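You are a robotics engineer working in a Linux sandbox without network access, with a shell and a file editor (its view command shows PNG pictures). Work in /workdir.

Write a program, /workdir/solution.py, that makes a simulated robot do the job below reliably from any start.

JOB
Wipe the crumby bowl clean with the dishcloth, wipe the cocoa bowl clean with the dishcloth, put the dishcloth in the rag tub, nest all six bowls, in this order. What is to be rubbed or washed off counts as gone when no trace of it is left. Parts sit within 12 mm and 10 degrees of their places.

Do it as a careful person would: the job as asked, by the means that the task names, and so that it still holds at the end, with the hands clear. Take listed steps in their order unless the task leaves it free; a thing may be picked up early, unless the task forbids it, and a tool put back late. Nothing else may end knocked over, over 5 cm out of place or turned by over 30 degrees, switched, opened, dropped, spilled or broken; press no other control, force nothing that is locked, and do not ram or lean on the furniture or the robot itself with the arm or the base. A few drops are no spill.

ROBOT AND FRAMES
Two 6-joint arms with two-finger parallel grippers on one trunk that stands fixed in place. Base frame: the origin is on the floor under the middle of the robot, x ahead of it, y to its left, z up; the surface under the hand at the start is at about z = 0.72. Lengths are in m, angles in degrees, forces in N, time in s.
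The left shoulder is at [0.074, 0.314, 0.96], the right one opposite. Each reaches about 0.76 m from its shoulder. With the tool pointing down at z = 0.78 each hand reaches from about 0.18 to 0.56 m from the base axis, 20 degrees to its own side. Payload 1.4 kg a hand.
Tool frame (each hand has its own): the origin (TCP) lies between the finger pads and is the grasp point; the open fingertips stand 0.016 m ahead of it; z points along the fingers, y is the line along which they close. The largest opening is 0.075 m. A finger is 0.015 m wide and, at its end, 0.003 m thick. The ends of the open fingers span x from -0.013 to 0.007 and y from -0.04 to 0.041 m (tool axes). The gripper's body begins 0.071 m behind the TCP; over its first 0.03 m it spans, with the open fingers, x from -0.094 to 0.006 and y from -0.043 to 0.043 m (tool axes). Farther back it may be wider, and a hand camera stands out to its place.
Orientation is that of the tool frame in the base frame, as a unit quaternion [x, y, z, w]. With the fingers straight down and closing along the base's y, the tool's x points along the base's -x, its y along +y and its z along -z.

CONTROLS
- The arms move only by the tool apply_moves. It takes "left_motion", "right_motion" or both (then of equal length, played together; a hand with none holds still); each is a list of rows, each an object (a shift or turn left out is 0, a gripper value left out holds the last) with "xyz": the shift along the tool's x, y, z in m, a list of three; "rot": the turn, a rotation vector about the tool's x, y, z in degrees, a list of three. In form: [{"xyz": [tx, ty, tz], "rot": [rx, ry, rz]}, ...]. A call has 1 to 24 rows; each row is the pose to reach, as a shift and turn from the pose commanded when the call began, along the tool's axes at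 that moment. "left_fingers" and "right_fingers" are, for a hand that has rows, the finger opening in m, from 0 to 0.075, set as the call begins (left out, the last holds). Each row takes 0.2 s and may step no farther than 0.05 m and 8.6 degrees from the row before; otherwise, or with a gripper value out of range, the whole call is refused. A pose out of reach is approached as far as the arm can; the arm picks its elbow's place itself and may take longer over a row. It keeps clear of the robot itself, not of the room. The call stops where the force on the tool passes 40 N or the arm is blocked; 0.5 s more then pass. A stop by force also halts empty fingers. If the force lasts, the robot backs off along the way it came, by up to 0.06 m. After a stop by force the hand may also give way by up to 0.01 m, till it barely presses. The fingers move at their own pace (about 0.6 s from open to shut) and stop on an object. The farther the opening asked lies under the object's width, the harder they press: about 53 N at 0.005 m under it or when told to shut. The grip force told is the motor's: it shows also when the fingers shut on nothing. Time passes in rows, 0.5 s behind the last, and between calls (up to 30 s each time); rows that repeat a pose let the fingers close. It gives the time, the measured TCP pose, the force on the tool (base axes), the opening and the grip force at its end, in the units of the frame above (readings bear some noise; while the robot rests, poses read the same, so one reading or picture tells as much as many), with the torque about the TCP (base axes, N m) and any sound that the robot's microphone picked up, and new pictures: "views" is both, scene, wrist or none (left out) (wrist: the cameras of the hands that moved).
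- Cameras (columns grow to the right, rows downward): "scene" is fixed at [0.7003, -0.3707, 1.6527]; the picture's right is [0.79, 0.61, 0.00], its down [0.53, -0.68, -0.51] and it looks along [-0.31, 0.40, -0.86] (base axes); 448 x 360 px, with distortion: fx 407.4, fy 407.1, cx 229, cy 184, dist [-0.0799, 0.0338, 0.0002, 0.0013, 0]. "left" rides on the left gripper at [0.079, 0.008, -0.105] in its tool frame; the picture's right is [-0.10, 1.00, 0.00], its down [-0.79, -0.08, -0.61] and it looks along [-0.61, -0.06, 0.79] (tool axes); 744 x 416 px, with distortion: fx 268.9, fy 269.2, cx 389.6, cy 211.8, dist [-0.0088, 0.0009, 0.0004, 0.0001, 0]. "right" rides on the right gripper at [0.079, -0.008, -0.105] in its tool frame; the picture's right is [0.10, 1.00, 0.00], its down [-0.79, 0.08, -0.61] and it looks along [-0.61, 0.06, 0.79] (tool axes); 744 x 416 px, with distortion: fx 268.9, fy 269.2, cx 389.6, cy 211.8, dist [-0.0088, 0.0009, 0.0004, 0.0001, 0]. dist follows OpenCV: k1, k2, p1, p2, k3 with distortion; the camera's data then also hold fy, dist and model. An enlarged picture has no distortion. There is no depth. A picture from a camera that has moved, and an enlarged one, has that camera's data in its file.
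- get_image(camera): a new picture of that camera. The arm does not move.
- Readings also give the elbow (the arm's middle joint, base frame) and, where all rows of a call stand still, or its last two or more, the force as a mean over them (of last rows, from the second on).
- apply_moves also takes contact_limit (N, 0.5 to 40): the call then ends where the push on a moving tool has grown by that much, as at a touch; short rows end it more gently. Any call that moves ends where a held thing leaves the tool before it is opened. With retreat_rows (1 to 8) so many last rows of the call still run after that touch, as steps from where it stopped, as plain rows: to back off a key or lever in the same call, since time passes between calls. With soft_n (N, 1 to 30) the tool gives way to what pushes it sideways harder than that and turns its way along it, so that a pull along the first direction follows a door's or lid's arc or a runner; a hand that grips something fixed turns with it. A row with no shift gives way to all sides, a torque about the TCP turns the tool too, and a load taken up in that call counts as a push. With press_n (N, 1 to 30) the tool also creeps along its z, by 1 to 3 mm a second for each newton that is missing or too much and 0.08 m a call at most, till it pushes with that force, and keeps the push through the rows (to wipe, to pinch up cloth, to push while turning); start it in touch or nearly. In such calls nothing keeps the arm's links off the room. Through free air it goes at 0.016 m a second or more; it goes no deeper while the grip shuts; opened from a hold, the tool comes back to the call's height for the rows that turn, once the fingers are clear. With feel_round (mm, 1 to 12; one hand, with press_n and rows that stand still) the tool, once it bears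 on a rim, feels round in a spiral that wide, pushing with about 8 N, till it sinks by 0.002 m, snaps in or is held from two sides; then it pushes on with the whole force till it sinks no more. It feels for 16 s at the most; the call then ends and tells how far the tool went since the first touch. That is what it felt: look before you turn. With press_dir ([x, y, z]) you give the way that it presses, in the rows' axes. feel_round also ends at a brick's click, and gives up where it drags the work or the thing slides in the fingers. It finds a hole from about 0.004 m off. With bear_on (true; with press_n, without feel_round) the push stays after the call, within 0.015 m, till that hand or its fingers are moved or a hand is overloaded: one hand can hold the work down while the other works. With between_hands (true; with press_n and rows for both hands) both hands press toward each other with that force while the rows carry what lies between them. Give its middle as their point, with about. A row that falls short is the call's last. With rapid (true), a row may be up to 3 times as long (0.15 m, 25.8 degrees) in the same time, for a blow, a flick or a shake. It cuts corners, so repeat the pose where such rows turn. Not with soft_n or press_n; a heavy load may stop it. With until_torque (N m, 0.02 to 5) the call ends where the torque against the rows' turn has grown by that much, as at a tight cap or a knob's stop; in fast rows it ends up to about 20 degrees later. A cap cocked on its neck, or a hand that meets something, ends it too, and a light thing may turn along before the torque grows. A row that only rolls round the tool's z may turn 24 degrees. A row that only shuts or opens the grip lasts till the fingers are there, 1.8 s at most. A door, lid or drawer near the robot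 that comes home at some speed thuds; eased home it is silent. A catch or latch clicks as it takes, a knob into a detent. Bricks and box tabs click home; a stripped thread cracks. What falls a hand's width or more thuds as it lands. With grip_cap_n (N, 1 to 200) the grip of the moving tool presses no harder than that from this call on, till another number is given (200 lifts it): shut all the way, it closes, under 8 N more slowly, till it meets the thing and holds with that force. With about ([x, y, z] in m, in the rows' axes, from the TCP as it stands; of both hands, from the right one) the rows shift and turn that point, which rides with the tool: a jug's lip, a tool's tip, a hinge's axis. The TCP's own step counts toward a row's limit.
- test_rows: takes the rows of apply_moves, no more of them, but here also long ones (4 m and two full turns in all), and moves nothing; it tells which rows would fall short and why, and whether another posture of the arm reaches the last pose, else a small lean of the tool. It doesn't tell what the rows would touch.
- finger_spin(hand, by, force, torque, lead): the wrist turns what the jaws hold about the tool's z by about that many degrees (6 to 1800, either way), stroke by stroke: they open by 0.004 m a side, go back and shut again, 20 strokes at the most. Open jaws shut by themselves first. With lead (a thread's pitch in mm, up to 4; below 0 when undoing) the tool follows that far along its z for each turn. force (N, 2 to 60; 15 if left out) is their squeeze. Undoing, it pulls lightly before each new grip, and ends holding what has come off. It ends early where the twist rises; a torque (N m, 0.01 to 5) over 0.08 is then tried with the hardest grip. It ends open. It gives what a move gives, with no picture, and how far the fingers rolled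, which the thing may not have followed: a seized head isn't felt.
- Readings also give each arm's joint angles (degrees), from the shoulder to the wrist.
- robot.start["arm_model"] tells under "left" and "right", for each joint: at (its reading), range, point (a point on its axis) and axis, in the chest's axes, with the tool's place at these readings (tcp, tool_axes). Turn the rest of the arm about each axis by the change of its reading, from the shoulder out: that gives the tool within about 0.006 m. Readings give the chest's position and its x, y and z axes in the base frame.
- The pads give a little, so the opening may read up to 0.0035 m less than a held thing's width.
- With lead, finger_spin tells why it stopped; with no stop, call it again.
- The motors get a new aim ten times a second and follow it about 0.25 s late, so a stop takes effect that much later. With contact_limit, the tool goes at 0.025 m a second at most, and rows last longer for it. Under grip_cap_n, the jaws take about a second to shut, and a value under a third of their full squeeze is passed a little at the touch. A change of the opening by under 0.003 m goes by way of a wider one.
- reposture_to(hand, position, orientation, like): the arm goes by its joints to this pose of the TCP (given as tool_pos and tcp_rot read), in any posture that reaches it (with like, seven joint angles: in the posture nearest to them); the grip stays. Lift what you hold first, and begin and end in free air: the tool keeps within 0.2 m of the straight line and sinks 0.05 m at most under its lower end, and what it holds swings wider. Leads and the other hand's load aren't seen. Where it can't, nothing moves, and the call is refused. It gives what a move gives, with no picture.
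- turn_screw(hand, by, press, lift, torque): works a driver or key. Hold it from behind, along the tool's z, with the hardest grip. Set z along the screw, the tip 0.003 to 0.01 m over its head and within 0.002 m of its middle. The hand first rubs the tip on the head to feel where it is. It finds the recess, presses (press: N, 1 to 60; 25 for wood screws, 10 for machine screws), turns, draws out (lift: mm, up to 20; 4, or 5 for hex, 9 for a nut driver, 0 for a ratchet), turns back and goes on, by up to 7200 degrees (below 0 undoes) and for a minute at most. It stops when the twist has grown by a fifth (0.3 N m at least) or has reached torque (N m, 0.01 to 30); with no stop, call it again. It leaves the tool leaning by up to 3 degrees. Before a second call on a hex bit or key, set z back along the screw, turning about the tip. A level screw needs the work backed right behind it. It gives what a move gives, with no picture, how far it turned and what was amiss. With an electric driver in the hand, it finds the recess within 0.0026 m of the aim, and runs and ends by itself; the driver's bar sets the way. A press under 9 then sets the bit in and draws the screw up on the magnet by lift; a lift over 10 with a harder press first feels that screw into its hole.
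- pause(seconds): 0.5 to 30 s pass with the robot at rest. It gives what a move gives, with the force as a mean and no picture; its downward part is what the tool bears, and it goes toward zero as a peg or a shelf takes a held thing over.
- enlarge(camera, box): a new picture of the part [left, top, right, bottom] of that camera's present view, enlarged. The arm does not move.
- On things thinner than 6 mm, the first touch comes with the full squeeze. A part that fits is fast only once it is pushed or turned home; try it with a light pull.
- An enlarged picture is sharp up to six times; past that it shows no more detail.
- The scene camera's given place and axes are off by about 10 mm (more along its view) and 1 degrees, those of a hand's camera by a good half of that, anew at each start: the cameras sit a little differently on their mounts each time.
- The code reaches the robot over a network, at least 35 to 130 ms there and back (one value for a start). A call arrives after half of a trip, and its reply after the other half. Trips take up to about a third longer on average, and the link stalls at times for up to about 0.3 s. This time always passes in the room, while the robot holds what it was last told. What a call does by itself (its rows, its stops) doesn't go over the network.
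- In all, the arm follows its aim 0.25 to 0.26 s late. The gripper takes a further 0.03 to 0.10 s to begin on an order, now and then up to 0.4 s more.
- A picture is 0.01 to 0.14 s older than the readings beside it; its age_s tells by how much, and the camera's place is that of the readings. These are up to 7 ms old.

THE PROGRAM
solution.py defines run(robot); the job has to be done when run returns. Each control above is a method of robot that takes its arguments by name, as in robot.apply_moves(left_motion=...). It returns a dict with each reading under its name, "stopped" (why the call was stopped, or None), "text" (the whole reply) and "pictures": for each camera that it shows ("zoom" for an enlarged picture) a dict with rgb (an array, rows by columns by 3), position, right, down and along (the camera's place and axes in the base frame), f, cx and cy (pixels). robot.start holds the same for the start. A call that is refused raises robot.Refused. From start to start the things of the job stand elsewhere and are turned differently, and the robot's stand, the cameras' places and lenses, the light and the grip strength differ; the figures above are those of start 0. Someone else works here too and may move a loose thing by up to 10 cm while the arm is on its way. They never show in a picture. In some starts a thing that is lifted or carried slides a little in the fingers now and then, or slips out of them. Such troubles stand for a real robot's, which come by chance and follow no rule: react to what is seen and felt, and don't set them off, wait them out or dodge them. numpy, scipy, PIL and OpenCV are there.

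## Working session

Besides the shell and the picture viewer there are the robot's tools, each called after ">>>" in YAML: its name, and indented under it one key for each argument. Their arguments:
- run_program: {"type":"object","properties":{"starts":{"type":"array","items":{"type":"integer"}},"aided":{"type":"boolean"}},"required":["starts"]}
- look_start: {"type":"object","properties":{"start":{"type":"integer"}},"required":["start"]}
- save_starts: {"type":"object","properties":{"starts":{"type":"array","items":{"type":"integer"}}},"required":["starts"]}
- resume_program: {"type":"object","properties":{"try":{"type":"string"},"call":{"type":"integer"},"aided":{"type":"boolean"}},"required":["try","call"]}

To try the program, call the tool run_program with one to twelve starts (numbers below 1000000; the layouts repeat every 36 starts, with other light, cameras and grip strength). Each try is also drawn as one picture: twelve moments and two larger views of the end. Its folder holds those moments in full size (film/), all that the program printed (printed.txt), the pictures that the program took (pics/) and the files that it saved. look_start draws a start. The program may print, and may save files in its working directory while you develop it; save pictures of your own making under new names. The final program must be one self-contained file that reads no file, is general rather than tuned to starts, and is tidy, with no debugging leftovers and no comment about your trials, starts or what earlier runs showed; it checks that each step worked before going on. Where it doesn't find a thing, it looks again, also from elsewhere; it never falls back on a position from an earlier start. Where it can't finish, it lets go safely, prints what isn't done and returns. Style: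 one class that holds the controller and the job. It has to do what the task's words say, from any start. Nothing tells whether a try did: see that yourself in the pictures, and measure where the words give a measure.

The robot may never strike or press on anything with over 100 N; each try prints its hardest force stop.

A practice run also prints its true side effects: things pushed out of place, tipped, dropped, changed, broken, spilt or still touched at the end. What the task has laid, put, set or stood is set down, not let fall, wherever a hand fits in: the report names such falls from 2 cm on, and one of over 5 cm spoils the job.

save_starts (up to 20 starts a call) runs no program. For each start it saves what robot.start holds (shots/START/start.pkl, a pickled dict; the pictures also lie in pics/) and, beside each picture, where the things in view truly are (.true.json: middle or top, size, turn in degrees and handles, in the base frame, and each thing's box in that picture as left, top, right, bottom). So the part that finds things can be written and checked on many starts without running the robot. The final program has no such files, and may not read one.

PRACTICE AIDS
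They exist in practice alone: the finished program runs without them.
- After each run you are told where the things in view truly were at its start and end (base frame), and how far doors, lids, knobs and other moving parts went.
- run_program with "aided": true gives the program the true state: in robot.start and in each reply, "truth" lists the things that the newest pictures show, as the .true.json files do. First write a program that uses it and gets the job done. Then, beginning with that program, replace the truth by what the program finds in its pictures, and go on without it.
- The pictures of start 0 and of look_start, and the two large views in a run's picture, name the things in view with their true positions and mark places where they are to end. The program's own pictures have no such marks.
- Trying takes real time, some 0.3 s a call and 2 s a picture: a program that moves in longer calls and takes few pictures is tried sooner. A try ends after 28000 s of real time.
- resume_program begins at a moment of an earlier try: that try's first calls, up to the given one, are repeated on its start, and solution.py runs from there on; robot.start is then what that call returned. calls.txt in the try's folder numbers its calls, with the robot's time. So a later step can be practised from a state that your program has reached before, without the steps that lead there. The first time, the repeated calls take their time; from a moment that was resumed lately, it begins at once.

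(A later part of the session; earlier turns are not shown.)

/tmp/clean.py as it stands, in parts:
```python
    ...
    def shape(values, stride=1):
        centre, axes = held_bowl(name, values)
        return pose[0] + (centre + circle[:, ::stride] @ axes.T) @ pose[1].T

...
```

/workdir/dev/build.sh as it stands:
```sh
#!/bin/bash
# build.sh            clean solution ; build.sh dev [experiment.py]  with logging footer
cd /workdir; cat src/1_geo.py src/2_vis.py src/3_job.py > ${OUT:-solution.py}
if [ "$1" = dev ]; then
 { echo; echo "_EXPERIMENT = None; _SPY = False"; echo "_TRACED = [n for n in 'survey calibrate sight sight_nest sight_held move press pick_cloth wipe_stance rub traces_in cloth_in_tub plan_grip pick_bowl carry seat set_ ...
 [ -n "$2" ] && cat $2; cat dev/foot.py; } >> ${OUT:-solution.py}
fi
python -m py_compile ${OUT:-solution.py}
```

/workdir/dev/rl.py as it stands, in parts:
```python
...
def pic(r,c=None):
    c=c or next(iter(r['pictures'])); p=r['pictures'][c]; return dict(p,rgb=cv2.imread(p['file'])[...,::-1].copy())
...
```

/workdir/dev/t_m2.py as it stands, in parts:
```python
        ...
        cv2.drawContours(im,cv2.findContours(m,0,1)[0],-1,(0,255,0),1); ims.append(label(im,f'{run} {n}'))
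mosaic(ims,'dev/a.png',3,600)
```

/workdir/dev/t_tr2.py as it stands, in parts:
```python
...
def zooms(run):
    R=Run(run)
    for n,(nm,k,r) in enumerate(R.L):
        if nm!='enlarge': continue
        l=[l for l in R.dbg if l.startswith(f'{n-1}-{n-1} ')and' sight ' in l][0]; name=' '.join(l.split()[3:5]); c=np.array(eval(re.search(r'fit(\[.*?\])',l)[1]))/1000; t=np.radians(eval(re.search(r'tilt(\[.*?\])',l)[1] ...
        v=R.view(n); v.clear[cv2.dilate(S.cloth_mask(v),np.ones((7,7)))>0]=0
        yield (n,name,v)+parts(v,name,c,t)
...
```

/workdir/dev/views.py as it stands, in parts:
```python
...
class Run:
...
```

>>> run_program:
  starts: [121,129,130,132,133,134,136,137,138,140,141,142]
  aided: true

```text
start 121: the program ran to its end; ended at 466 s after 254 calls; force stops 0; side effects: none; picture: runs/020_start121/film.png
truly, at the start (base frame, m): dishcloth middle [0.415, -0.398, 0.725]; crumby bowl middle [0.563, -0.01, 0.75], turned -90.0 degrees; cocoa bowl middle [0.429, -0.235, 0.747], turned -90.0 degrees; rag tub top [0.677, -0.32, 0.724], turned -65.0 degrees; prep bowl middle [0.42, 0.18, 0.745], turned -90.0 degrees; prep bowl middle [0.68, 0.344, 0.743], turned -82.0 degrees; prep bowl middle [0.453, 0.354, 0.74], turned 35.0 degrees; prep bowl middle [0.371, -0.051, 0.738], turned -94.0 degrees; rag tub middle [0.677, -0.32, 0.758], turned -65.0 degrees
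truly, at the end (base frame, m): dishcloth middle [0.674, -0.319, 0.737]; crumby bowl middle [0.562, -0.01, 0.75], turned -90.0 degrees; cocoa bowl middle [0.563, -0.007, 0.749], turned -93.0 degrees; rag tub top [0.677, -0.32, 0.724], turned -65.0 degrees; prep bowl middle [0.564, -0.007, 0.749], turned -91.0 degrees; prep bowl middle [0.56, -0.008, 0.749], turned -97.0 degrees; prep bowl middle [0.561, -0.011, 0.749], turned 5.0 degrees; prep bowl middle [0.556, -0.008, 0.749], turned -107.0 degrees
truly, parts that move: pastry box lid flap turns from 90 (shut) to 0 (open) degrees: 0 at the start, 0 to 0 on the way, 0 at the end; pastry box left lid wing turns from 90 (shut) to 0 (open) degrees: 0 at the start, 0 to 0 on the way, 0 at the end; pastry box lid turns from 90 (shut) to 0 (open) degrees: 0 at the start, 0 to 0 on the way, 0 at the end; pastry box right lid wing turns from 90 (shut) to 0 (open) degrees: 0 at the start, 0 to 0 on the way, 0 at the end
All steps are done.

start 129: the program ran to its end; ended at 304 s after 197 calls; force stops 0; side effects: none; picture: runs/020_start129/film.png
truly, at the start (base frame, m): dishcloth middle [0.315, -0.298, 0.725]; crumby bowl middle [0.463, 0.09, 0.75], turned -90.0 degrees; cocoa bowl middle [0.332, -0.11, 0.747], turned -90.0 degrees; rag tub top [0.527, -0.222, 0.724], turned -80.0 degrees; prep bowl middle [0.363, 0.304, 0.745], turned -85.0 degrees; prep bowl middle [0.553, 0.302, 0.743], turned 2.0 degrees; prep bowl middle [0.364, 0.472, 0.74], turned 83.0 degrees; prep bowl middle [0.275, 0.133, 0.738], turned -113.0 degrees; rag tub middle [0.527, -0.222, 0.758], turned -80.0 degrees
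truly, at the end (base frame, m): dishcloth middle [0.528, -0.221, 0.737]; crumby bowl middle [0.468, 0.081, 0.75], turned -67.0 degrees; cocoa bowl middle [0.468, 0.082, 0.749], turned -92.0 degrees; rag tub top [0.527, -0.222, 0.724], turned -80.0 degrees; prep bowl middle [0.468, 0.084, 0.749], turned -102.0 degrees; prep bowl middle [0.468, 0.083, 0.749], turned 0.0 degrees; prep bowl middle [0.471, 0.087, 0.749], turned 89.0 degrees; prep bowl middle [0.47, 0.082, 0.749], turned -89.0 degrees; rag tub middle [0.527, -0.222, 0.758], turned -80.0 degrees; pastry box lid flap middle [0.42, -0.591, 0.721], turned to 0.0 degrees (shut 90.0, open 0.0)
truly, parts that move: pastry box lid flap turns from 90 (shut) to 0 (open) degrees: 0 at the start, 0 to 0 on the way, 0 at the end; pastry box lid turns from 90 (shut) to 0 (open) degrees: 0 at the start, 0 to 0 on the way, 0 at the end; pastry box left lid wing turns from 90 (shut) to 0 (open) degrees: 0 at the start, 0 to 0 on the way, 0 at the end; pastry box right lid wing turns from 90 (shut) to 0 (open) degrees: 0 at the start, 0 to 0 on the way, 0 at the end
All steps are done.

start 130: the program ran to its end; ended at 292 s after 192 calls; force stops 0; side effects: none; picture: runs/020_start130/film.png
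truly, at the start (base frame, m): dishcloth middle [0.315, -0.448, 0.725]; crumby bowl middle [0.463, -0.06, 0.75], turned -90.0 degrees; cocoa bowl middle [0.312, -0.273, 0.747], turned -93.0 degrees; rag tub top [0.537, -0.352, 0.724], turned -59.0 degrees; prep bowl middle [0.308, 0.143, 0.745], turned -84.0 degrees; prep bowl middle [0.519, 0.268, 0.743], turned -43.0 degrees; prep bowl middle [0.341, 0.31, 0.74], turned -83.0 degrees; prep bowl middle [0.283, -0.038, 0.738], turned -71.0 degrees; rag tub middle [0.537, -0.352, 0.758], turned -59.0 degrees; empty tray trolley middle [0.5, 0.77, 0.937], turned 0.0 degrees
truly, at the end (base frame, m): dishcloth middle [0.539, -0.349, 0.735]; crumby bowl middle [0.463, -0.062, 0.75], turned -91.0 degrees; cocoa bowl middle [0.462, -0.061, 0.749], turned -91.0 degrees; rag tub top [0.537, -0.352, 0.724], turned -59.0 degrees; prep bowl middle [0.462, -0.064, 0.749], turned -36.0 degrees; prep bowl middle [0.462, -0.063, 0.749], turned -77.0 degrees; prep bowl middle [0.465, -0.059, 0.749], turned -129.0 degrees; prep bowl middle [0.465, -0.063, 0.749], turned -40.0 degrees; rag tub middle [0.537, -0.352, 0.758], turned -59.0 degrees
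truly, parts that move: pastry box lid flap turns from 90 (shut) to 0 (open) degrees: 0 at the start, 0 to 0 on the way, 0 at the end; pastry box left lid wing turns from 90 (shut) to 0 (open) degrees: 0 at the start, 0 to 0 on the way, 0 at the end; pastry box lid turns from 90 (shut) to 0 (open) degrees: 0 at the start, 0 to 0 on the way, 0 at the end; pastry box right lid wing turns from 90 (shut) to 0 (open) degrees: 0 at the start, 0 to 0 on the way, 0 at the end
All steps are done.

start 132: the program ran to its end; ended at 440 s after 281 calls; force stops 0; side effects: none; picture: runs/020_start132/film.png
truly, at the start (base frame, m): dishcloth middle [0.415, -0.248, 0.725]; crumby bowl middle [0.563, 0.14, 0.75], turned -90.0 degrees; cocoa bowl middle [0.42, -0.069, 0.747], turned -87.0 degrees; rag tub top [0.624, -0.142, 0.724], turned -78.0 degrees; prep bowl middle [0.427, 0.365, 0.745], turned -90.0 degrees; prep bowl middle [0.661, 0.399, 0.743], turned 27.0 degrees; prep bowl middle [0.433, 0.538, 0.74], turned 96.0 degrees; prep bowl middle [0.381, 0.201, 0.738], turned -110.0 degrees; rag tub middle [0.624, -0.142, 0.758], turned -78.0 degrees
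truly, at the end (base frame, m): dishcloth middle [0.625, -0.141, 0.738]; crumby bowl middle [0.448, 0.141, 0.75], turned -68.0 degrees; cocoa bowl middle [0.449, 0.136, 0.749], turned -87.0 degrees; rag tub top [0.624, -0.142, 0.724], turned -78.0 degrees; prep bowl middle [0.449, 0.137, 0.749], turned -91.0 degrees; prep bowl middle [0.449, 0.138, 0.749], turned 26.0 degrees; prep bowl middle [0.448, 0.144, 0.749], turned 50.0 degrees; prep bowl middle [0.449, 0.14, 0.749], turned -121.0 degrees
truly, parts that move: pastry box lid flap turns from 90 (shut) to 0 (open) degrees: 0 at the start, 0 to 0 on the way, 0 at the end; pastry box left lid wing turns from 90 (shut) to 0 (open) degrees: 0 at the start, 0 to 0 on the way, 0 at the end; pastry box lid turns from 90 (shut) to 0 (open) degrees: 0 at the start, 0 to 0 on the way, 0 at the end; pastry box right lid wing turns from 90 (shut) to 0 (open) degrees: 0 at the start, 0 to 0 on the way, 0 at the end
All steps are done.

start 133: the program ran to its end; ended at 352 s after 218 calls; force stops 0; side effects: none; picture: runs/020_start133/film.png
truly, at the start (base frame, m): dishcloth middle [0.365, -0.398, 0.725]; crumby bowl middle [0.513, -0.01, 0.75], turned -90.0 degrees; cocoa bowl middle [0.382, -0.21, 0.747], turned -90.0 degrees; rag tub top [0.688, -0.268, 0.724], turned -124.0 degrees; prep bowl middle [0.374, 0.197, 0.745], turned -99.0 degrees; prep bowl middle [0.605, 0.248, 0.743], turned 111.0 degrees; prep bowl middle [0.35, 0.383, 0.74], turned 144.0 degrees; prep bowl middle [0.307, -0.05, 0.738], turned -93.0 degrees; rag tub middle [0.688, -0.268, 0.758], turned -124.0 degrees
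truly, at the end (base frame, m): dishcloth middle [0.694, -0.268, 0.736]; crumby bowl middle [0.512, -0.01, 0.75], turned -89.0 degrees; cocoa bowl middle [0.514, -0.009, 0.749], turned -91.0 degrees; rag tub top [0.688, -0.268, 0.724], turned -124.0 degrees; prep bowl middle [0.51, -0.008, 0.749], turned -117.0 degrees; prep bowl middle [0.514, -0.01, 0.749], turned 116.0 degrees; prep bowl middle [0.518, -0.012, 0.749], turned 104.0 degrees; prep bowl middle [0.518, -0.008, 0.749], turned -110.0 degrees
truly, parts that move: pastry box lid flap turns from 90 (shut) to 0 (open) degrees: 0 at the start, 0 to 0 on the way, 0 at the end; pastry box left lid wing turns from 90 (shut) to 0 (open) degrees: 0 at the start, 0 to 0 on the way, 0 at the end; pastry box lid turns from 90 (shut) to 0 (open) degrees: 0 at the start, 0 to 0 on the way, 0 at the end; pastry box right lid wing turns from 90 (shut) to 0 (open) degrees: 0 at the start, 0 to 0 on the way, 0 at the end
All steps are done.

start 134: the program ran to its end; ended at 291 s after 193 calls; force stops 0; side effects: none; picture: runs/020_start134/film.png
truly, at the start (base frame, m): dishcloth middle [0.365, -0.348, 0.725]; crumby bowl middle [0.513, 0.04, 0.75], turned -90.0 degrees; cocoa bowl middle [0.382, -0.16, 0.747], turned -90.0 degrees; rag tub top [0.665, -0.22, 0.724], turned -78.0 degrees; prep bowl middle [0.352, 0.239, 0.745], turned -93.0 degrees; prep bowl middle [0.552, 0.249, 0.743], turned -89.0 degrees; prep bowl middle [0.598, 0.402, 0.74], turned -91.0 degrees; prep bowl middle [0.323, 0.066, 0.738], turned -89.0 degrees
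truly, at the end (base frame, m): dishcloth middle [0.669, -0.214, 0.738]; crumby bowl middle [0.513, 0.038, 0.75], turned -89.0 degrees; cocoa bowl middle [0.517, 0.041, 0.749], turned -94.0 degrees; rag tub top [0.665, -0.22, 0.724], turned -78.0 degrees; prep bowl middle [0.515, 0.04, 0.749], turned -62.0 degrees; prep bowl middle [0.517, 0.039, 0.749], turned -87.0 degrees; prep bowl middle [0.515, 0.043, 0.749], turned -108.0 degrees; prep bowl middle [0.516, 0.04, 0.749], turned -70.0 degrees
truly, parts that move: pastry box lid flap turns from 90 (shut) to 0 (open) degrees: 0 at the start, 0 to 0 on the way, 0 at the end; pastry box lid turns from 90 (shut) to 0 (open) degrees: 0 at the start, 0 to 0 on the way, 0 at the end; pastry box left lid wing turns from 90 (shut) to 0 (open) degrees: 0 at the start, 0 to 0 on the way, 0 at the end; pastry box right lid wing turns from 90 (shut) to 0 (open) degrees: 0 at the start, 0 to 0 on the way, 0 at the end
All steps are done.

start 136: the program ran to its end; ended at 401 s after 244 calls; force stops 0; side effects: none; picture: runs/020_start136/film.png
truly, at the start (base frame, m): dishcloth middle [0.415, -0.398, 0.725]; crumby bowl middle [0.563, -0.01, 0.75], turned -90.0 degrees; cocoa bowl middle [0.426, -0.22, 0.747], turned -91.0 degrees; rag tub top [0.648, -0.264, 0.724], turned -53.0 degrees; prep bowl middle [0.405, 0.211, 0.745], turned -87.0 degrees; prep bowl middle [0.702, 0.217, 0.743], turned 70.0 degrees; prep bowl middle [0.375, 0.385, 0.74], turned -164.0 degrees; prep bowl middle [0.366, -0.056, 0.738], turned -77.0 degrees; rag tub middle [0.648, -0.264, 0.758], turned -53.0 degrees
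truly, at the end (base frame, m): dishcloth middle [0.647, -0.258, 0.736]; crumby bowl middle [0.55, -0.042, 0.75], turned -92.0 degrees; cocoa bowl middle [0.544, -0.045, 0.749], turned -90.0 degrees; rag tub top [0.648, -0.264, 0.724], turned -53.0 degrees; prep bowl middle [0.549, -0.046, 0.749], turned -110.0 degrees; prep bowl middle [0.548, -0.042, 0.749], turned 67.0 degrees; prep bowl middle [0.548, -0.039, 0.749], turned 152.0 degrees; prep bowl middle [0.546, -0.043, 0.749], turned -72.0 degrees
truly, parts that move: pastry box lid flap turns from 90 (shut) to 0 (open) degrees: 0 at the start, 0 to 0 on the way, 0 at the end; pastry box left lid wing turns from 90 (shut) to 0 (open) degrees: 0 at the start, 0 to 0 on the way, 0 at the end; pastry box lid turns from 90 (shut) to 0 (open) degrees: 0 at the start, 0 to 0 on the way, 0 at the end; pastry box right lid wing turns from 90 (shut) to 0 (open) degrees: 0 at the start, 0 to 0 on the way, 0 at the end
All steps are done.

start 137: the program ran to its end; ended at 346 s after 204 calls; force stops 0; side effects: none; picture: runs/020_start137/film.png
truly, at the start (base frame, m): dishcloth middle [0.365, -0.448, 0.725]; crumby bowl middle [0.513, -0.06, 0.75], turned -90.0 degrees; cocoa bowl middle [0.367, -0.277, 0.747], turned -89.0 degrees; rag tub top [0.616, -0.328, 0.724], turned -120.0 degrees; prep bowl middle [0.361, 0.147, 0.745], turned -83.0 degrees; prep bowl middle [0.613, 0.193, 0.743], turned -23.0 degrees; prep bowl middle [0.357, 0.336, 0.74], turned 156.0 degrees; prep bowl middle [0.306, -0.097, 0.738], turned -94.0 degrees; rag tub middle [0.616, -0.328, 0.758], turned -120.0 degrees; empty tray trolley middle [0.55, 0.77, 0.937], turned 0.0 degrees
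truly, at the end (base frame, m): dishcloth middle [0.618, -0.329, 0.737]; crumby bowl middle [0.513, -0.06, 0.75], turned -90.0 degrees; cocoa bowl middle [0.515, -0.057, 0.749], turned -88.0 degrees; rag tub top [0.616, -0.328, 0.724], turned -120.0 degrees; prep bowl middle [0.514, -0.055, 0.749], turned -81.0 degrees; prep bowl middle [0.514, -0.06, 0.749], turned -20.0 degrees; prep bowl middle [0.514, -0.063, 0.749], turned 107.0 degrees; prep bowl middle [0.513, -0.059, 0.749], turned -111.0 degrees
truly, parts that move: pastry box lid flap turns from 90 (shut) to 0 (open) degrees: 0 at the start, 0 to 0 on the way, 0 at the end; pastry box left lid wing turns from 90 (shut) to 0 (open) degrees: 0 at the start, 0 to 0 on the way, 0 at the end; pastry box lid turns from 90 (shut) to 0 (open) degrees: 0 at the start, 0 to 0 on the way, 0 at the end; pastry box right lid wing turns from 90 (shut) to 0 (open) degrees: 0 at the start, 0 to 0 on the way, 0 at the end
All steps are done.

start 138: the program ran to its end; ended at 300 s after 197 calls; force stops 0; side effects: none; picture: runs/020_start138/film.png
truly, at the start (base frame, m): dishcloth middle [0.365, -0.348, 0.725]; crumby bowl middle [0.513, 0.04, 0.75], turned -90.0 degrees; cocoa bowl middle [0.368, -0.177, 0.747], turned -96.0 degrees; rag tub top [0.618, -0.185, 0.724], turned -63.0 degrees; prep bowl middle [0.36, 0.239, 0.745], turned -93.0 degrees; prep bowl middle [0.638, 0.307, 0.743], turned -122.0 degrees; prep bowl middle [0.367, 0.425, 0.74], turned -165.0 degrees; prep bowl middle [0.325, 0.073, 0.738], turned -64.0 degrees; empty tray trolley middle [0.55, 0.87, 0.937], turned 0.0 degrees
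truly, at the end (base frame, m): dishcloth middle [0.616, -0.181, 0.736]; crumby bowl middle [0.511, 0.007, 0.75], turned -55.0 degrees; cocoa bowl middle [0.506, 0.01, 0.749], turned -100.0 degrees; rag tub top [0.618, -0.185, 0.724], turned -63.0 degrees; prep bowl middle [0.509, 0.008, 0.749], turned -115.0 degrees; prep bowl middle [0.504, 0.005, 0.749], turned -120.0 degrees; prep bowl middle [0.509, 0.006, 0.749], turned 167.0 degrees; prep bowl middle [0.51, 0.008, 0.749], turned -56.0 degrees
truly, parts that move: pastry box lid flap turns from 90 (shut) to 0 (open) degrees: 0 at the start, 0 to 0 on the way, 0 at the end; pastry box lid turns from 90 (shut) to 0 (open) degrees: 0 at the start, 0 to 0 on the way, 0 at the end; pastry box right lid wing turns from 90 (shut) to 0 (open) degrees: 0 at the start, 0 to 0 on the way, 0 at the end; pastry box left lid wing turns from 90 (shut) to 0 (open) degrees: 0 at the start, 0 to 0 on the way, 0 at the end
All steps are done.

start 140: the program ran to its end; ended at 339 s after 217 calls; force stops 0; side effects: none; picture: runs/020_start140/film.png
truly, at the start (base frame, m): dishcloth middle [0.315, -0.398, 0.725]; crumby bowl middle [0.463, -0.01, 0.75], turned -90.0 degrees; cocoa bowl middle [0.332, -0.21, 0.747], turned -90.0 degrees; rag tub top [0.606, -0.314, 0.724], turned -55.0 degrees; prep bowl middle [0.318, 0.196, 0.745], turned -89.0 degrees; prep bowl middle [0.513, 0.196, 0.743], turned -86.0 degrees; prep bowl middle [0.351, 0.393, 0.74], turned 33.0 degrees; prep bowl middle [0.28, -0.041, 0.738], turned -88.0 degrees; rag tub middle [0.606, -0.314, 0.758], turned -55.0 degrees
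truly, at the end (base frame, m): dishcloth middle [0.608, -0.315, 0.736]; crumby bowl middle [0.463, -0.011, 0.75], turned -90.0 degrees; cocoa bowl middle [0.467, -0.01, 0.749], turned -94.0 degrees; prep bowl middle [0.465, -0.014, 0.749], turned -27.0 degrees; prep bowl middle [0.462, -0.015, 0.749], turned -89.0 degrees; prep bowl middle [0.463, -0.018, 0.749], turned -8.0 degrees; prep bowl middle [0.461, -0.014, 0.749], turned -90.0 degrees
truly, parts that move: pastry box lid flap turns from 90 (shut) to 0 (open) degrees: 0 at the start, 0 to 0 on the way, 0 at the end; pastry box left lid wing turns from 90 (shut) to 0 (open) degrees: 0 at the start, 0 to 0 on the way, 0 at the end; pastry box lid turns from 90 (shut) to 0 (open) degrees: 0 at the start, 0 to 0 on the way, 0 at the end; pastry box right lid wing turns from 90 (shut) to 0 (open) degrees: 0 at the start, 0 to 0 on the way, 0 at the end
All steps are done.

start 141: the program ran to its end; ended at 355 s after 207 calls; force stops 0; side effects: none; picture: runs/020_start141/film.png
truly, at the start (base frame, m): dishcloth middle [0.365, -0.398, 0.725]; crumby bowl middle [0.513, -0.01, 0.75], turned -90.0 degrees; cocoa bowl middle [0.365, -0.217, 0.747], turned -89.0 degrees; rag tub top [0.636, -0.247, 0.724], turned -79.0 degrees; prep bowl middle [0.419, 0.222, 0.745], turned -71.0 degrees; prep bowl middle [0.709, 0.2, 0.743], turned -8.0 degrees; prep bowl middle [0.462, 0.398, 0.74], turned 178.0 degrees; prep bowl middle [0.32, -0.031, 0.738], turned -83.0 degrees; rag tub middle [0.636, -0.247, 0.758], turned -79.0 degrees; empty tray trolley middle [0.55, 0.82, 0.937], turned 0.0 degrees
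truly, at the end (base frame, m): dishcloth middle [0.635, -0.246, 0.736]; crumby bowl middle [0.513, -0.01, 0.75], turned -90.0 degrees; cocoa bowl middle [0.508, -0.008, 0.749], turned -90.0 degrees; rag tub top [0.636, -0.247, 0.724], turned -79.0 degrees; prep bowl middle [0.51, -0.007, 0.749], turned -91.0 degrees; prep bowl middle [0.509, -0.01, 0.749], turned -7.0 degrees; prep bowl middle [0.513, -0.012, 0.749], turned 143.0 degrees; prep bowl middle [0.512, -0.009, 0.749], turned -94.0 degrees
truly, parts that move: pastry box lid flap turns from 90 (shut) to 0 (open) degrees: 0 at the start, 0 to 0 on the way, 0 at the end; pastry box left lid wing turns from 90 (shut) to 0 (open) degrees: 0 at the start, 0 to 0 on the way, 0 at the end; pastry box lid turns from 90 (shut) to 0 (open) degrees: 0 at the start, 0 to 0 on the way, 0 at the end; pastry box right lid wing turns from 90 (shut) to 0 (open) degrees: 0 at the start, 0 to 0 on the way, 0 at the end
All steps are done.

start 142: the program ran to its end; ended at 331 s after 219 calls; force stops 0; side effects: none; picture: runs/020_start142/film.png
truly, at the start (base frame, m): dishcloth middle [0.365, -0.398, 0.725]; crumby bowl middle [0.513, -0.01, 0.75], turned -90.0 degrees; cocoa bowl middle [0.382, -0.21, 0.747], turned -90.0 degrees; rag tub top [0.631, -0.296, 0.724], turned -83.0 degrees; prep bowl middle [0.358, 0.195, 0.745], turned -89.0 degrees; prep bowl middle [0.616, 0.206, 0.743], turned -84.0 degrees; prep bowl middle [0.385, 0.368, 0.74], turned -164.0 degrees; prep bowl middle [0.329, 0.014, 0.738], turned -55.0 degrees
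truly, at the end (base frame, m): dishcloth middle [0.631, -0.295, 0.736]; crumby bowl middle [0.526, -0.017, 0.75], turned -74.0 degrees; cocoa bowl middle [0.526, -0.011, 0.749], turned -91.0 degrees; rag tub top [0.631, -0.296, 0.724], turned -83.0 degrees; prep bowl middle [0.525, -0.012, 0.749], turned -84.0 degrees; prep bowl middle [0.521, -0.014, 0.749], turned -118.0 degrees; prep bowl middle [0.524, -0.016, 0.749], turned 162.0 degrees; prep bowl middle [0.525, -0.011, 0.749], turned -59.0 degrees
truly, parts that move: pastry box lid flap turns from 90 (shut) to 0 (open) degrees: 0 at the start, 0 to 0 on the way, 0 at the end; pastry box left lid wing turns from 90 (shut) to 0 (open) degrees: 0 at the start, 0 to 0 on the way, 0 at the end; pastry box lid turns from 90 (shut) to 0 (open) degrees: 0 at the start, 0 to 0 on the way, 0 at the end; pastry box right lid wing turns from 90 (shut) to 0 (open) degrees: 0 at the start, 0 to 0 on the way, 0 at the end
All steps are done.
```

```bash
cd /workdir && export OMP_NUM_THREADS=1 && cp -r src src_v7 && dev/build.sh; R=$(ls runs | grep "^020_"); for s in $R; do echo -n "$s: "; grep "nudge\|!!\|SOUND\|transfer.*False\|put_aside\|search\|relocate\|read_nest.*False\|rub.*False\|traces_in.*[1-9] ->\|traces_in.*False\|cloth_in_tub.*False\|cpu" runs/$s/dbg.txt | cut -d' ' -f1,3-6 | cut -c1-44 | tr '\n' '|'; echo; done; grep "pick_cloth\|rub\|traces_in\| wipe \|press" runs/020_start121/dbg.txt | cut -c1-130
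```

```text
020_start121: 84-86 relocate right rag tub|151-159 nudge large prep bowl|245-251 nudge tiny prep bowl|cpu|
020_start129: 188-194 nudge tiny prep bowl|cpu|
020_start130: cpu|
020_start132: 146-154 nudge cocoa bowl ->|156-162 nudge cocoa bowl ->|190-195 transfer medium prep bowl|cpu|
020_start133: 117-124 nudge large prep bowl|181-189 nudge small prep bowl|cpu|
020_start134: cpu|
020_start136: 64-67 traces_in cocoa bowl 1|77-81 traces_in cocoa bowl 2|116-124 nudge cocoa bowl ->|235-241 nudge tiny prep bowl|cpu|
020_start137: 167-174 nudge small prep bowl|cpu|
020_start138: cpu|
020_start140: 134-140 nudge medium prep bowl|199-206 nudge tiny prep bowl|208-214 nudge tiny prep bowl|cpu|
020_start141: 61-64 traces_in cocoa bowl 1|cpu|
020_start142: 42-45 traces_in crumby bowl 1|118-121 nudge large prep bowl|123-132 transfer medium prep bowl|cpu|
44-45 t138 press right 7 -> True [0.42, -0.4166, 0.7384] F[-0.9, 1.3, 8.0] w0.0599 
45-46 t143 press right 5 -> True [0.4224, -0.4198, 0.7369] F[0.0, -0.1, 8.7] w0.0 
53-54 t157 press right 9 -> True [0.4173, -0.4011, 0.7383] F[-2.9, 1.4, 11.5] w0.0601 
54-55 t163 press right 7 -> True [0.4215, -0.398, 0.7406] F[-0.5, -0.2, 10.7] w0.0072 
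39-56 t165 pick_cloth right -> None 
61-62 t173 press right 5 -> True [0.5628, -0.0005, 0.7582] F[-0.5, 0.0, 3.8] w0.0053 
62-63 t178 press right 5 -> True [0.5723, 0.0188, 0.7557] F[-4.6, -0.3, 8.0] w0.0051 
63-64 t184 press right 5 -> True [0.5588, -0.0222, 0.7522] F[-6.3, -4.0, 8.8] w0.0051 
58-67 t187 rub right crumby bowl -> True 
67-70 t189 traces_in crumby bowl 0 -> ([], True) 
39-70 t189 wipe crumby bowl -> True 
75-76 t198 press right 5 -> True [0.4291, -0.2306, 0.7482] F[3.2, -0.1, 4.9] w0.0049 
76-77 t203 press right 5 -> True [0.4404, -0.22, 0.7469] F[-4.1, 2.0, 8.8] w0.0053 
77-78 t209 press right 5 -> True [0.4236, -0.2438, 0.7445] F[-2.9, -1.7, 7.8] w0.0053 
72-79 t210 rub right cocoa bowl -> True 
79-82 t212 traces_in cocoa bowl 0 -> ([], True) 
70-82 t212 wipe cocoa bowl -> True 
```

```bash
cd /workdir && export OMP_NUM_THREADS=1 && cat > dev/zooms.py <<'E'
"""mosaic of the zoom pictures (bowl floors) of runs: zooms.py [-all] RUN..."""
import sys,re,glob; sys.path.insert(0,'dev')
from views import *
args=[a for a in sys.argv[1:] if a[0]!='-']; tiles=[]
for run in args:
    R=Run(run); ends={}
    for l in R.dbg:
        if ' traces_in ' in l: p=l.split(); ends[int(p[0].split('-')[1])]=(p[3][:2],p[5],'([], True)' not in l)
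    for n,(b,rd,found) in ends.items():
        if R.L[n][0]!='enlarge' or ('-found' in sys.argv)!=found: continue
        im=pic(R.L[n][2])['rgb'].astype(np.float32); im=im/np.percentile(im,97); im=(255*np.clip(im,0,1)**0.75).astype(np.uint8)
        h,w=im.shape[:2]; s=int(sys.argv[1][2:]) if sys.argv[1][:2]=='-s' else 300
        im=cv2.resize(im,(s,s),interpolation=cv2.INTER_AREA); cv2.putText(im,f"{run.split('start')[1]} {b}{rd}",(3,14),0,0.5,(255,255,0),1); tiles.append(im)
c=max(1,1500//tiles[0].shape[0]); tiles+=[tiles[0]*0]*(-len(tiles)%c)
cv2.imwrite('dev/a.png',np.vstack([np.hstack(tiles[i:i+c]) for i in range(0,len(tiles),c)])[...,::-1]); print(len(tiles))
E
python dev/zooms.py -s375 -found $(ls runs | grep "^01[679]_\|^020_"); python - <<'E'
import sys; sys.path.insert(0,'dev')
from views import *
R=Run('020_start136')
print({t['name']:sorted(t) for n in (0,30,60) for t in R.L[n][2].get('truth') or []})
print([l for l in R.dbg if 'traces_in' in l])
E
```

```text
8
{'dishcloth': ['centre', 'corners', 'name', 'top_z'], 'crumby bowl': ['centre', 'foot_top_z', 'name', 'size', 'tilt', 'yaw'], 'cocoa bowl': ['centre', 'foot_top_z', 'name', 'size', 'tilt', 'yaw'], 'rag tub': ['centre', 'foot_top_z', 'name', 'size', 'tilt', 'yaw'], 'prep bowl': ['centre', 'foot_top_z', 'name', 'size', 'tilt', 'yaw']}
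['39-42 t106 traces_in crumby bowl 0 -> ([], True) ', '52-55 t130 traces_in cocoa bowl 0 -> ([[0.002, -0.029, 0.0]], True) ', '64-67 t152 traces_in cocoa bowl 1 -> ([[0.016, -0.042, 0.0]], True) ', '77-81 t179 traces_in cocoa bowl 2 -> ([], True) ']
```

View /workdir/dev/a.png

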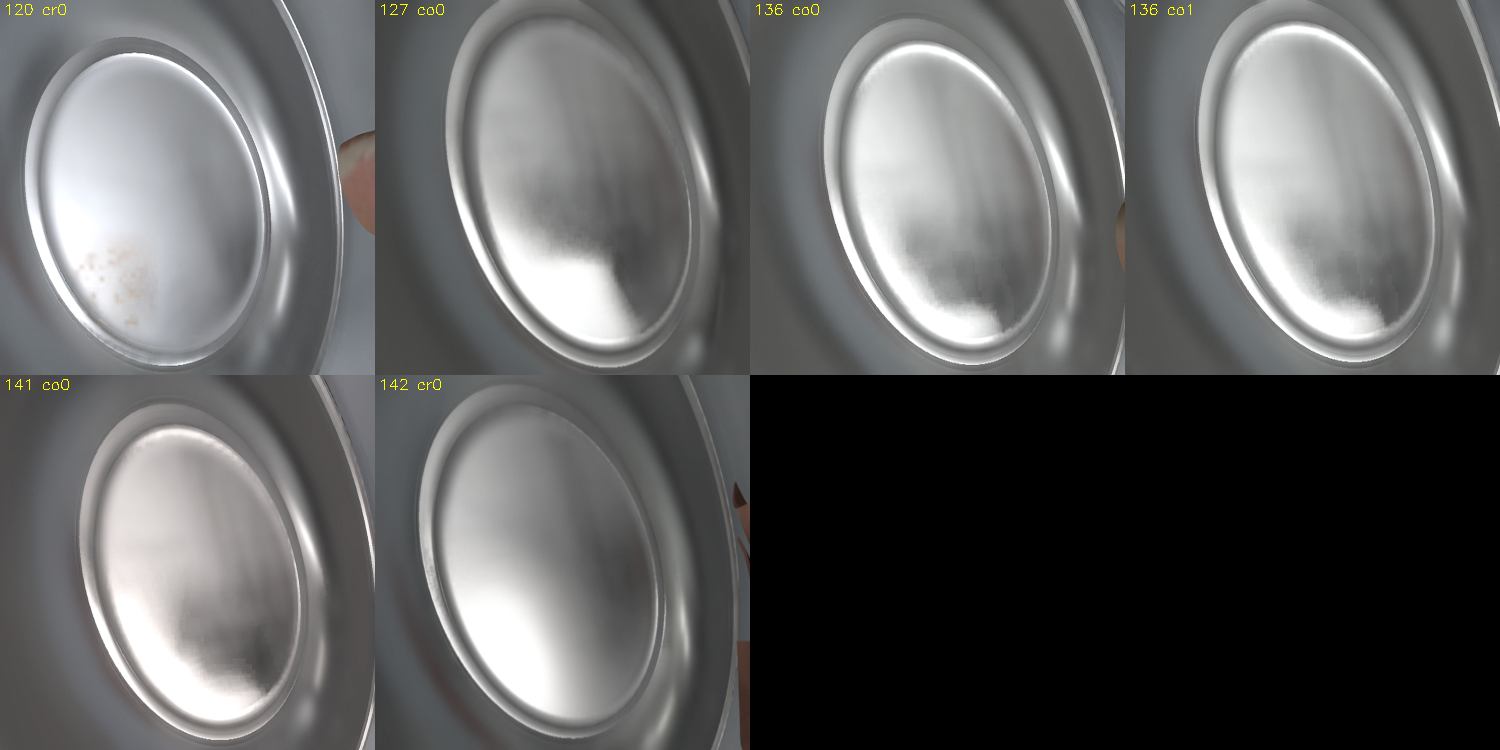

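```bash
cd /workdir && export OMP_NUM_THREADS=1 && cat > dev/zooms2.py <<'E'
"""colour-residue maps of the last zoom of each bowl: zooms2.py cr|co RUN..."""
import sys,re,glob; sys.path.insert(0,'dev')
from views import *
tiles=[]
for run in sys.argv[2:]:
    R=Run(run); ns=[int(l.split()[0].split('-')[1]) for l in R.dbg if ' traces_in '+sys.argv[1] in l]
    if run=='019_start120' and sys.argv[1]=='cr': ns=ns[::-1]+[None]
    for n in (ns[-1:] if ns[-1] else ns[:2]):
        if R.L[n][0]!='enlarge': continue
        im=pic(R.L[n][2])['rgb'].astype(np.float32); c=np.log(im+10); w=c[...,0]-c[...,2]
        hp=cv2.GaussianBlur(w,(0,0),2)-cv2.GaussianBlur(w,(0,0),12); g=c.mean(2); lp=cv2.GaussianBlur(g,(0,0),2)-cv2.GaussianBlur(g,(0,0),8)
        base=np.clip(128+lp*500,0,255); out=np.dstack([np.clip(base+hp*2500,0,255),base,np.clip(base-hp*2500,0,255)]); out[im.min(2)>=252]=(0,160,0)
        out=cv2.resize(out.astype(np.uint8),(200,200),interpolation=cv2.INTER_AREA); cv2.putText(out,f"{run.split('start')[1]}",(3,14),0,0.5,(255,255,0),1); tiles.append(out)
c=8; tiles+=[tiles[0]*0]*(-len(tiles)%c)
cv2.imwrite(f'dev/{sys.argv[1]}.png',np.vstack([np.hstack(tiles[i:i+c]) for i in range(0,len(tiles),c)])[...,::-1]); print(len(tiles))
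E
python dev/zooms2.py cr $(ls runs | grep "^01[679]_\|^020_"); python dev/zooms2.py co $(ls runs | grep "^01[679]_\|^020_")
```

```text
40
40
```

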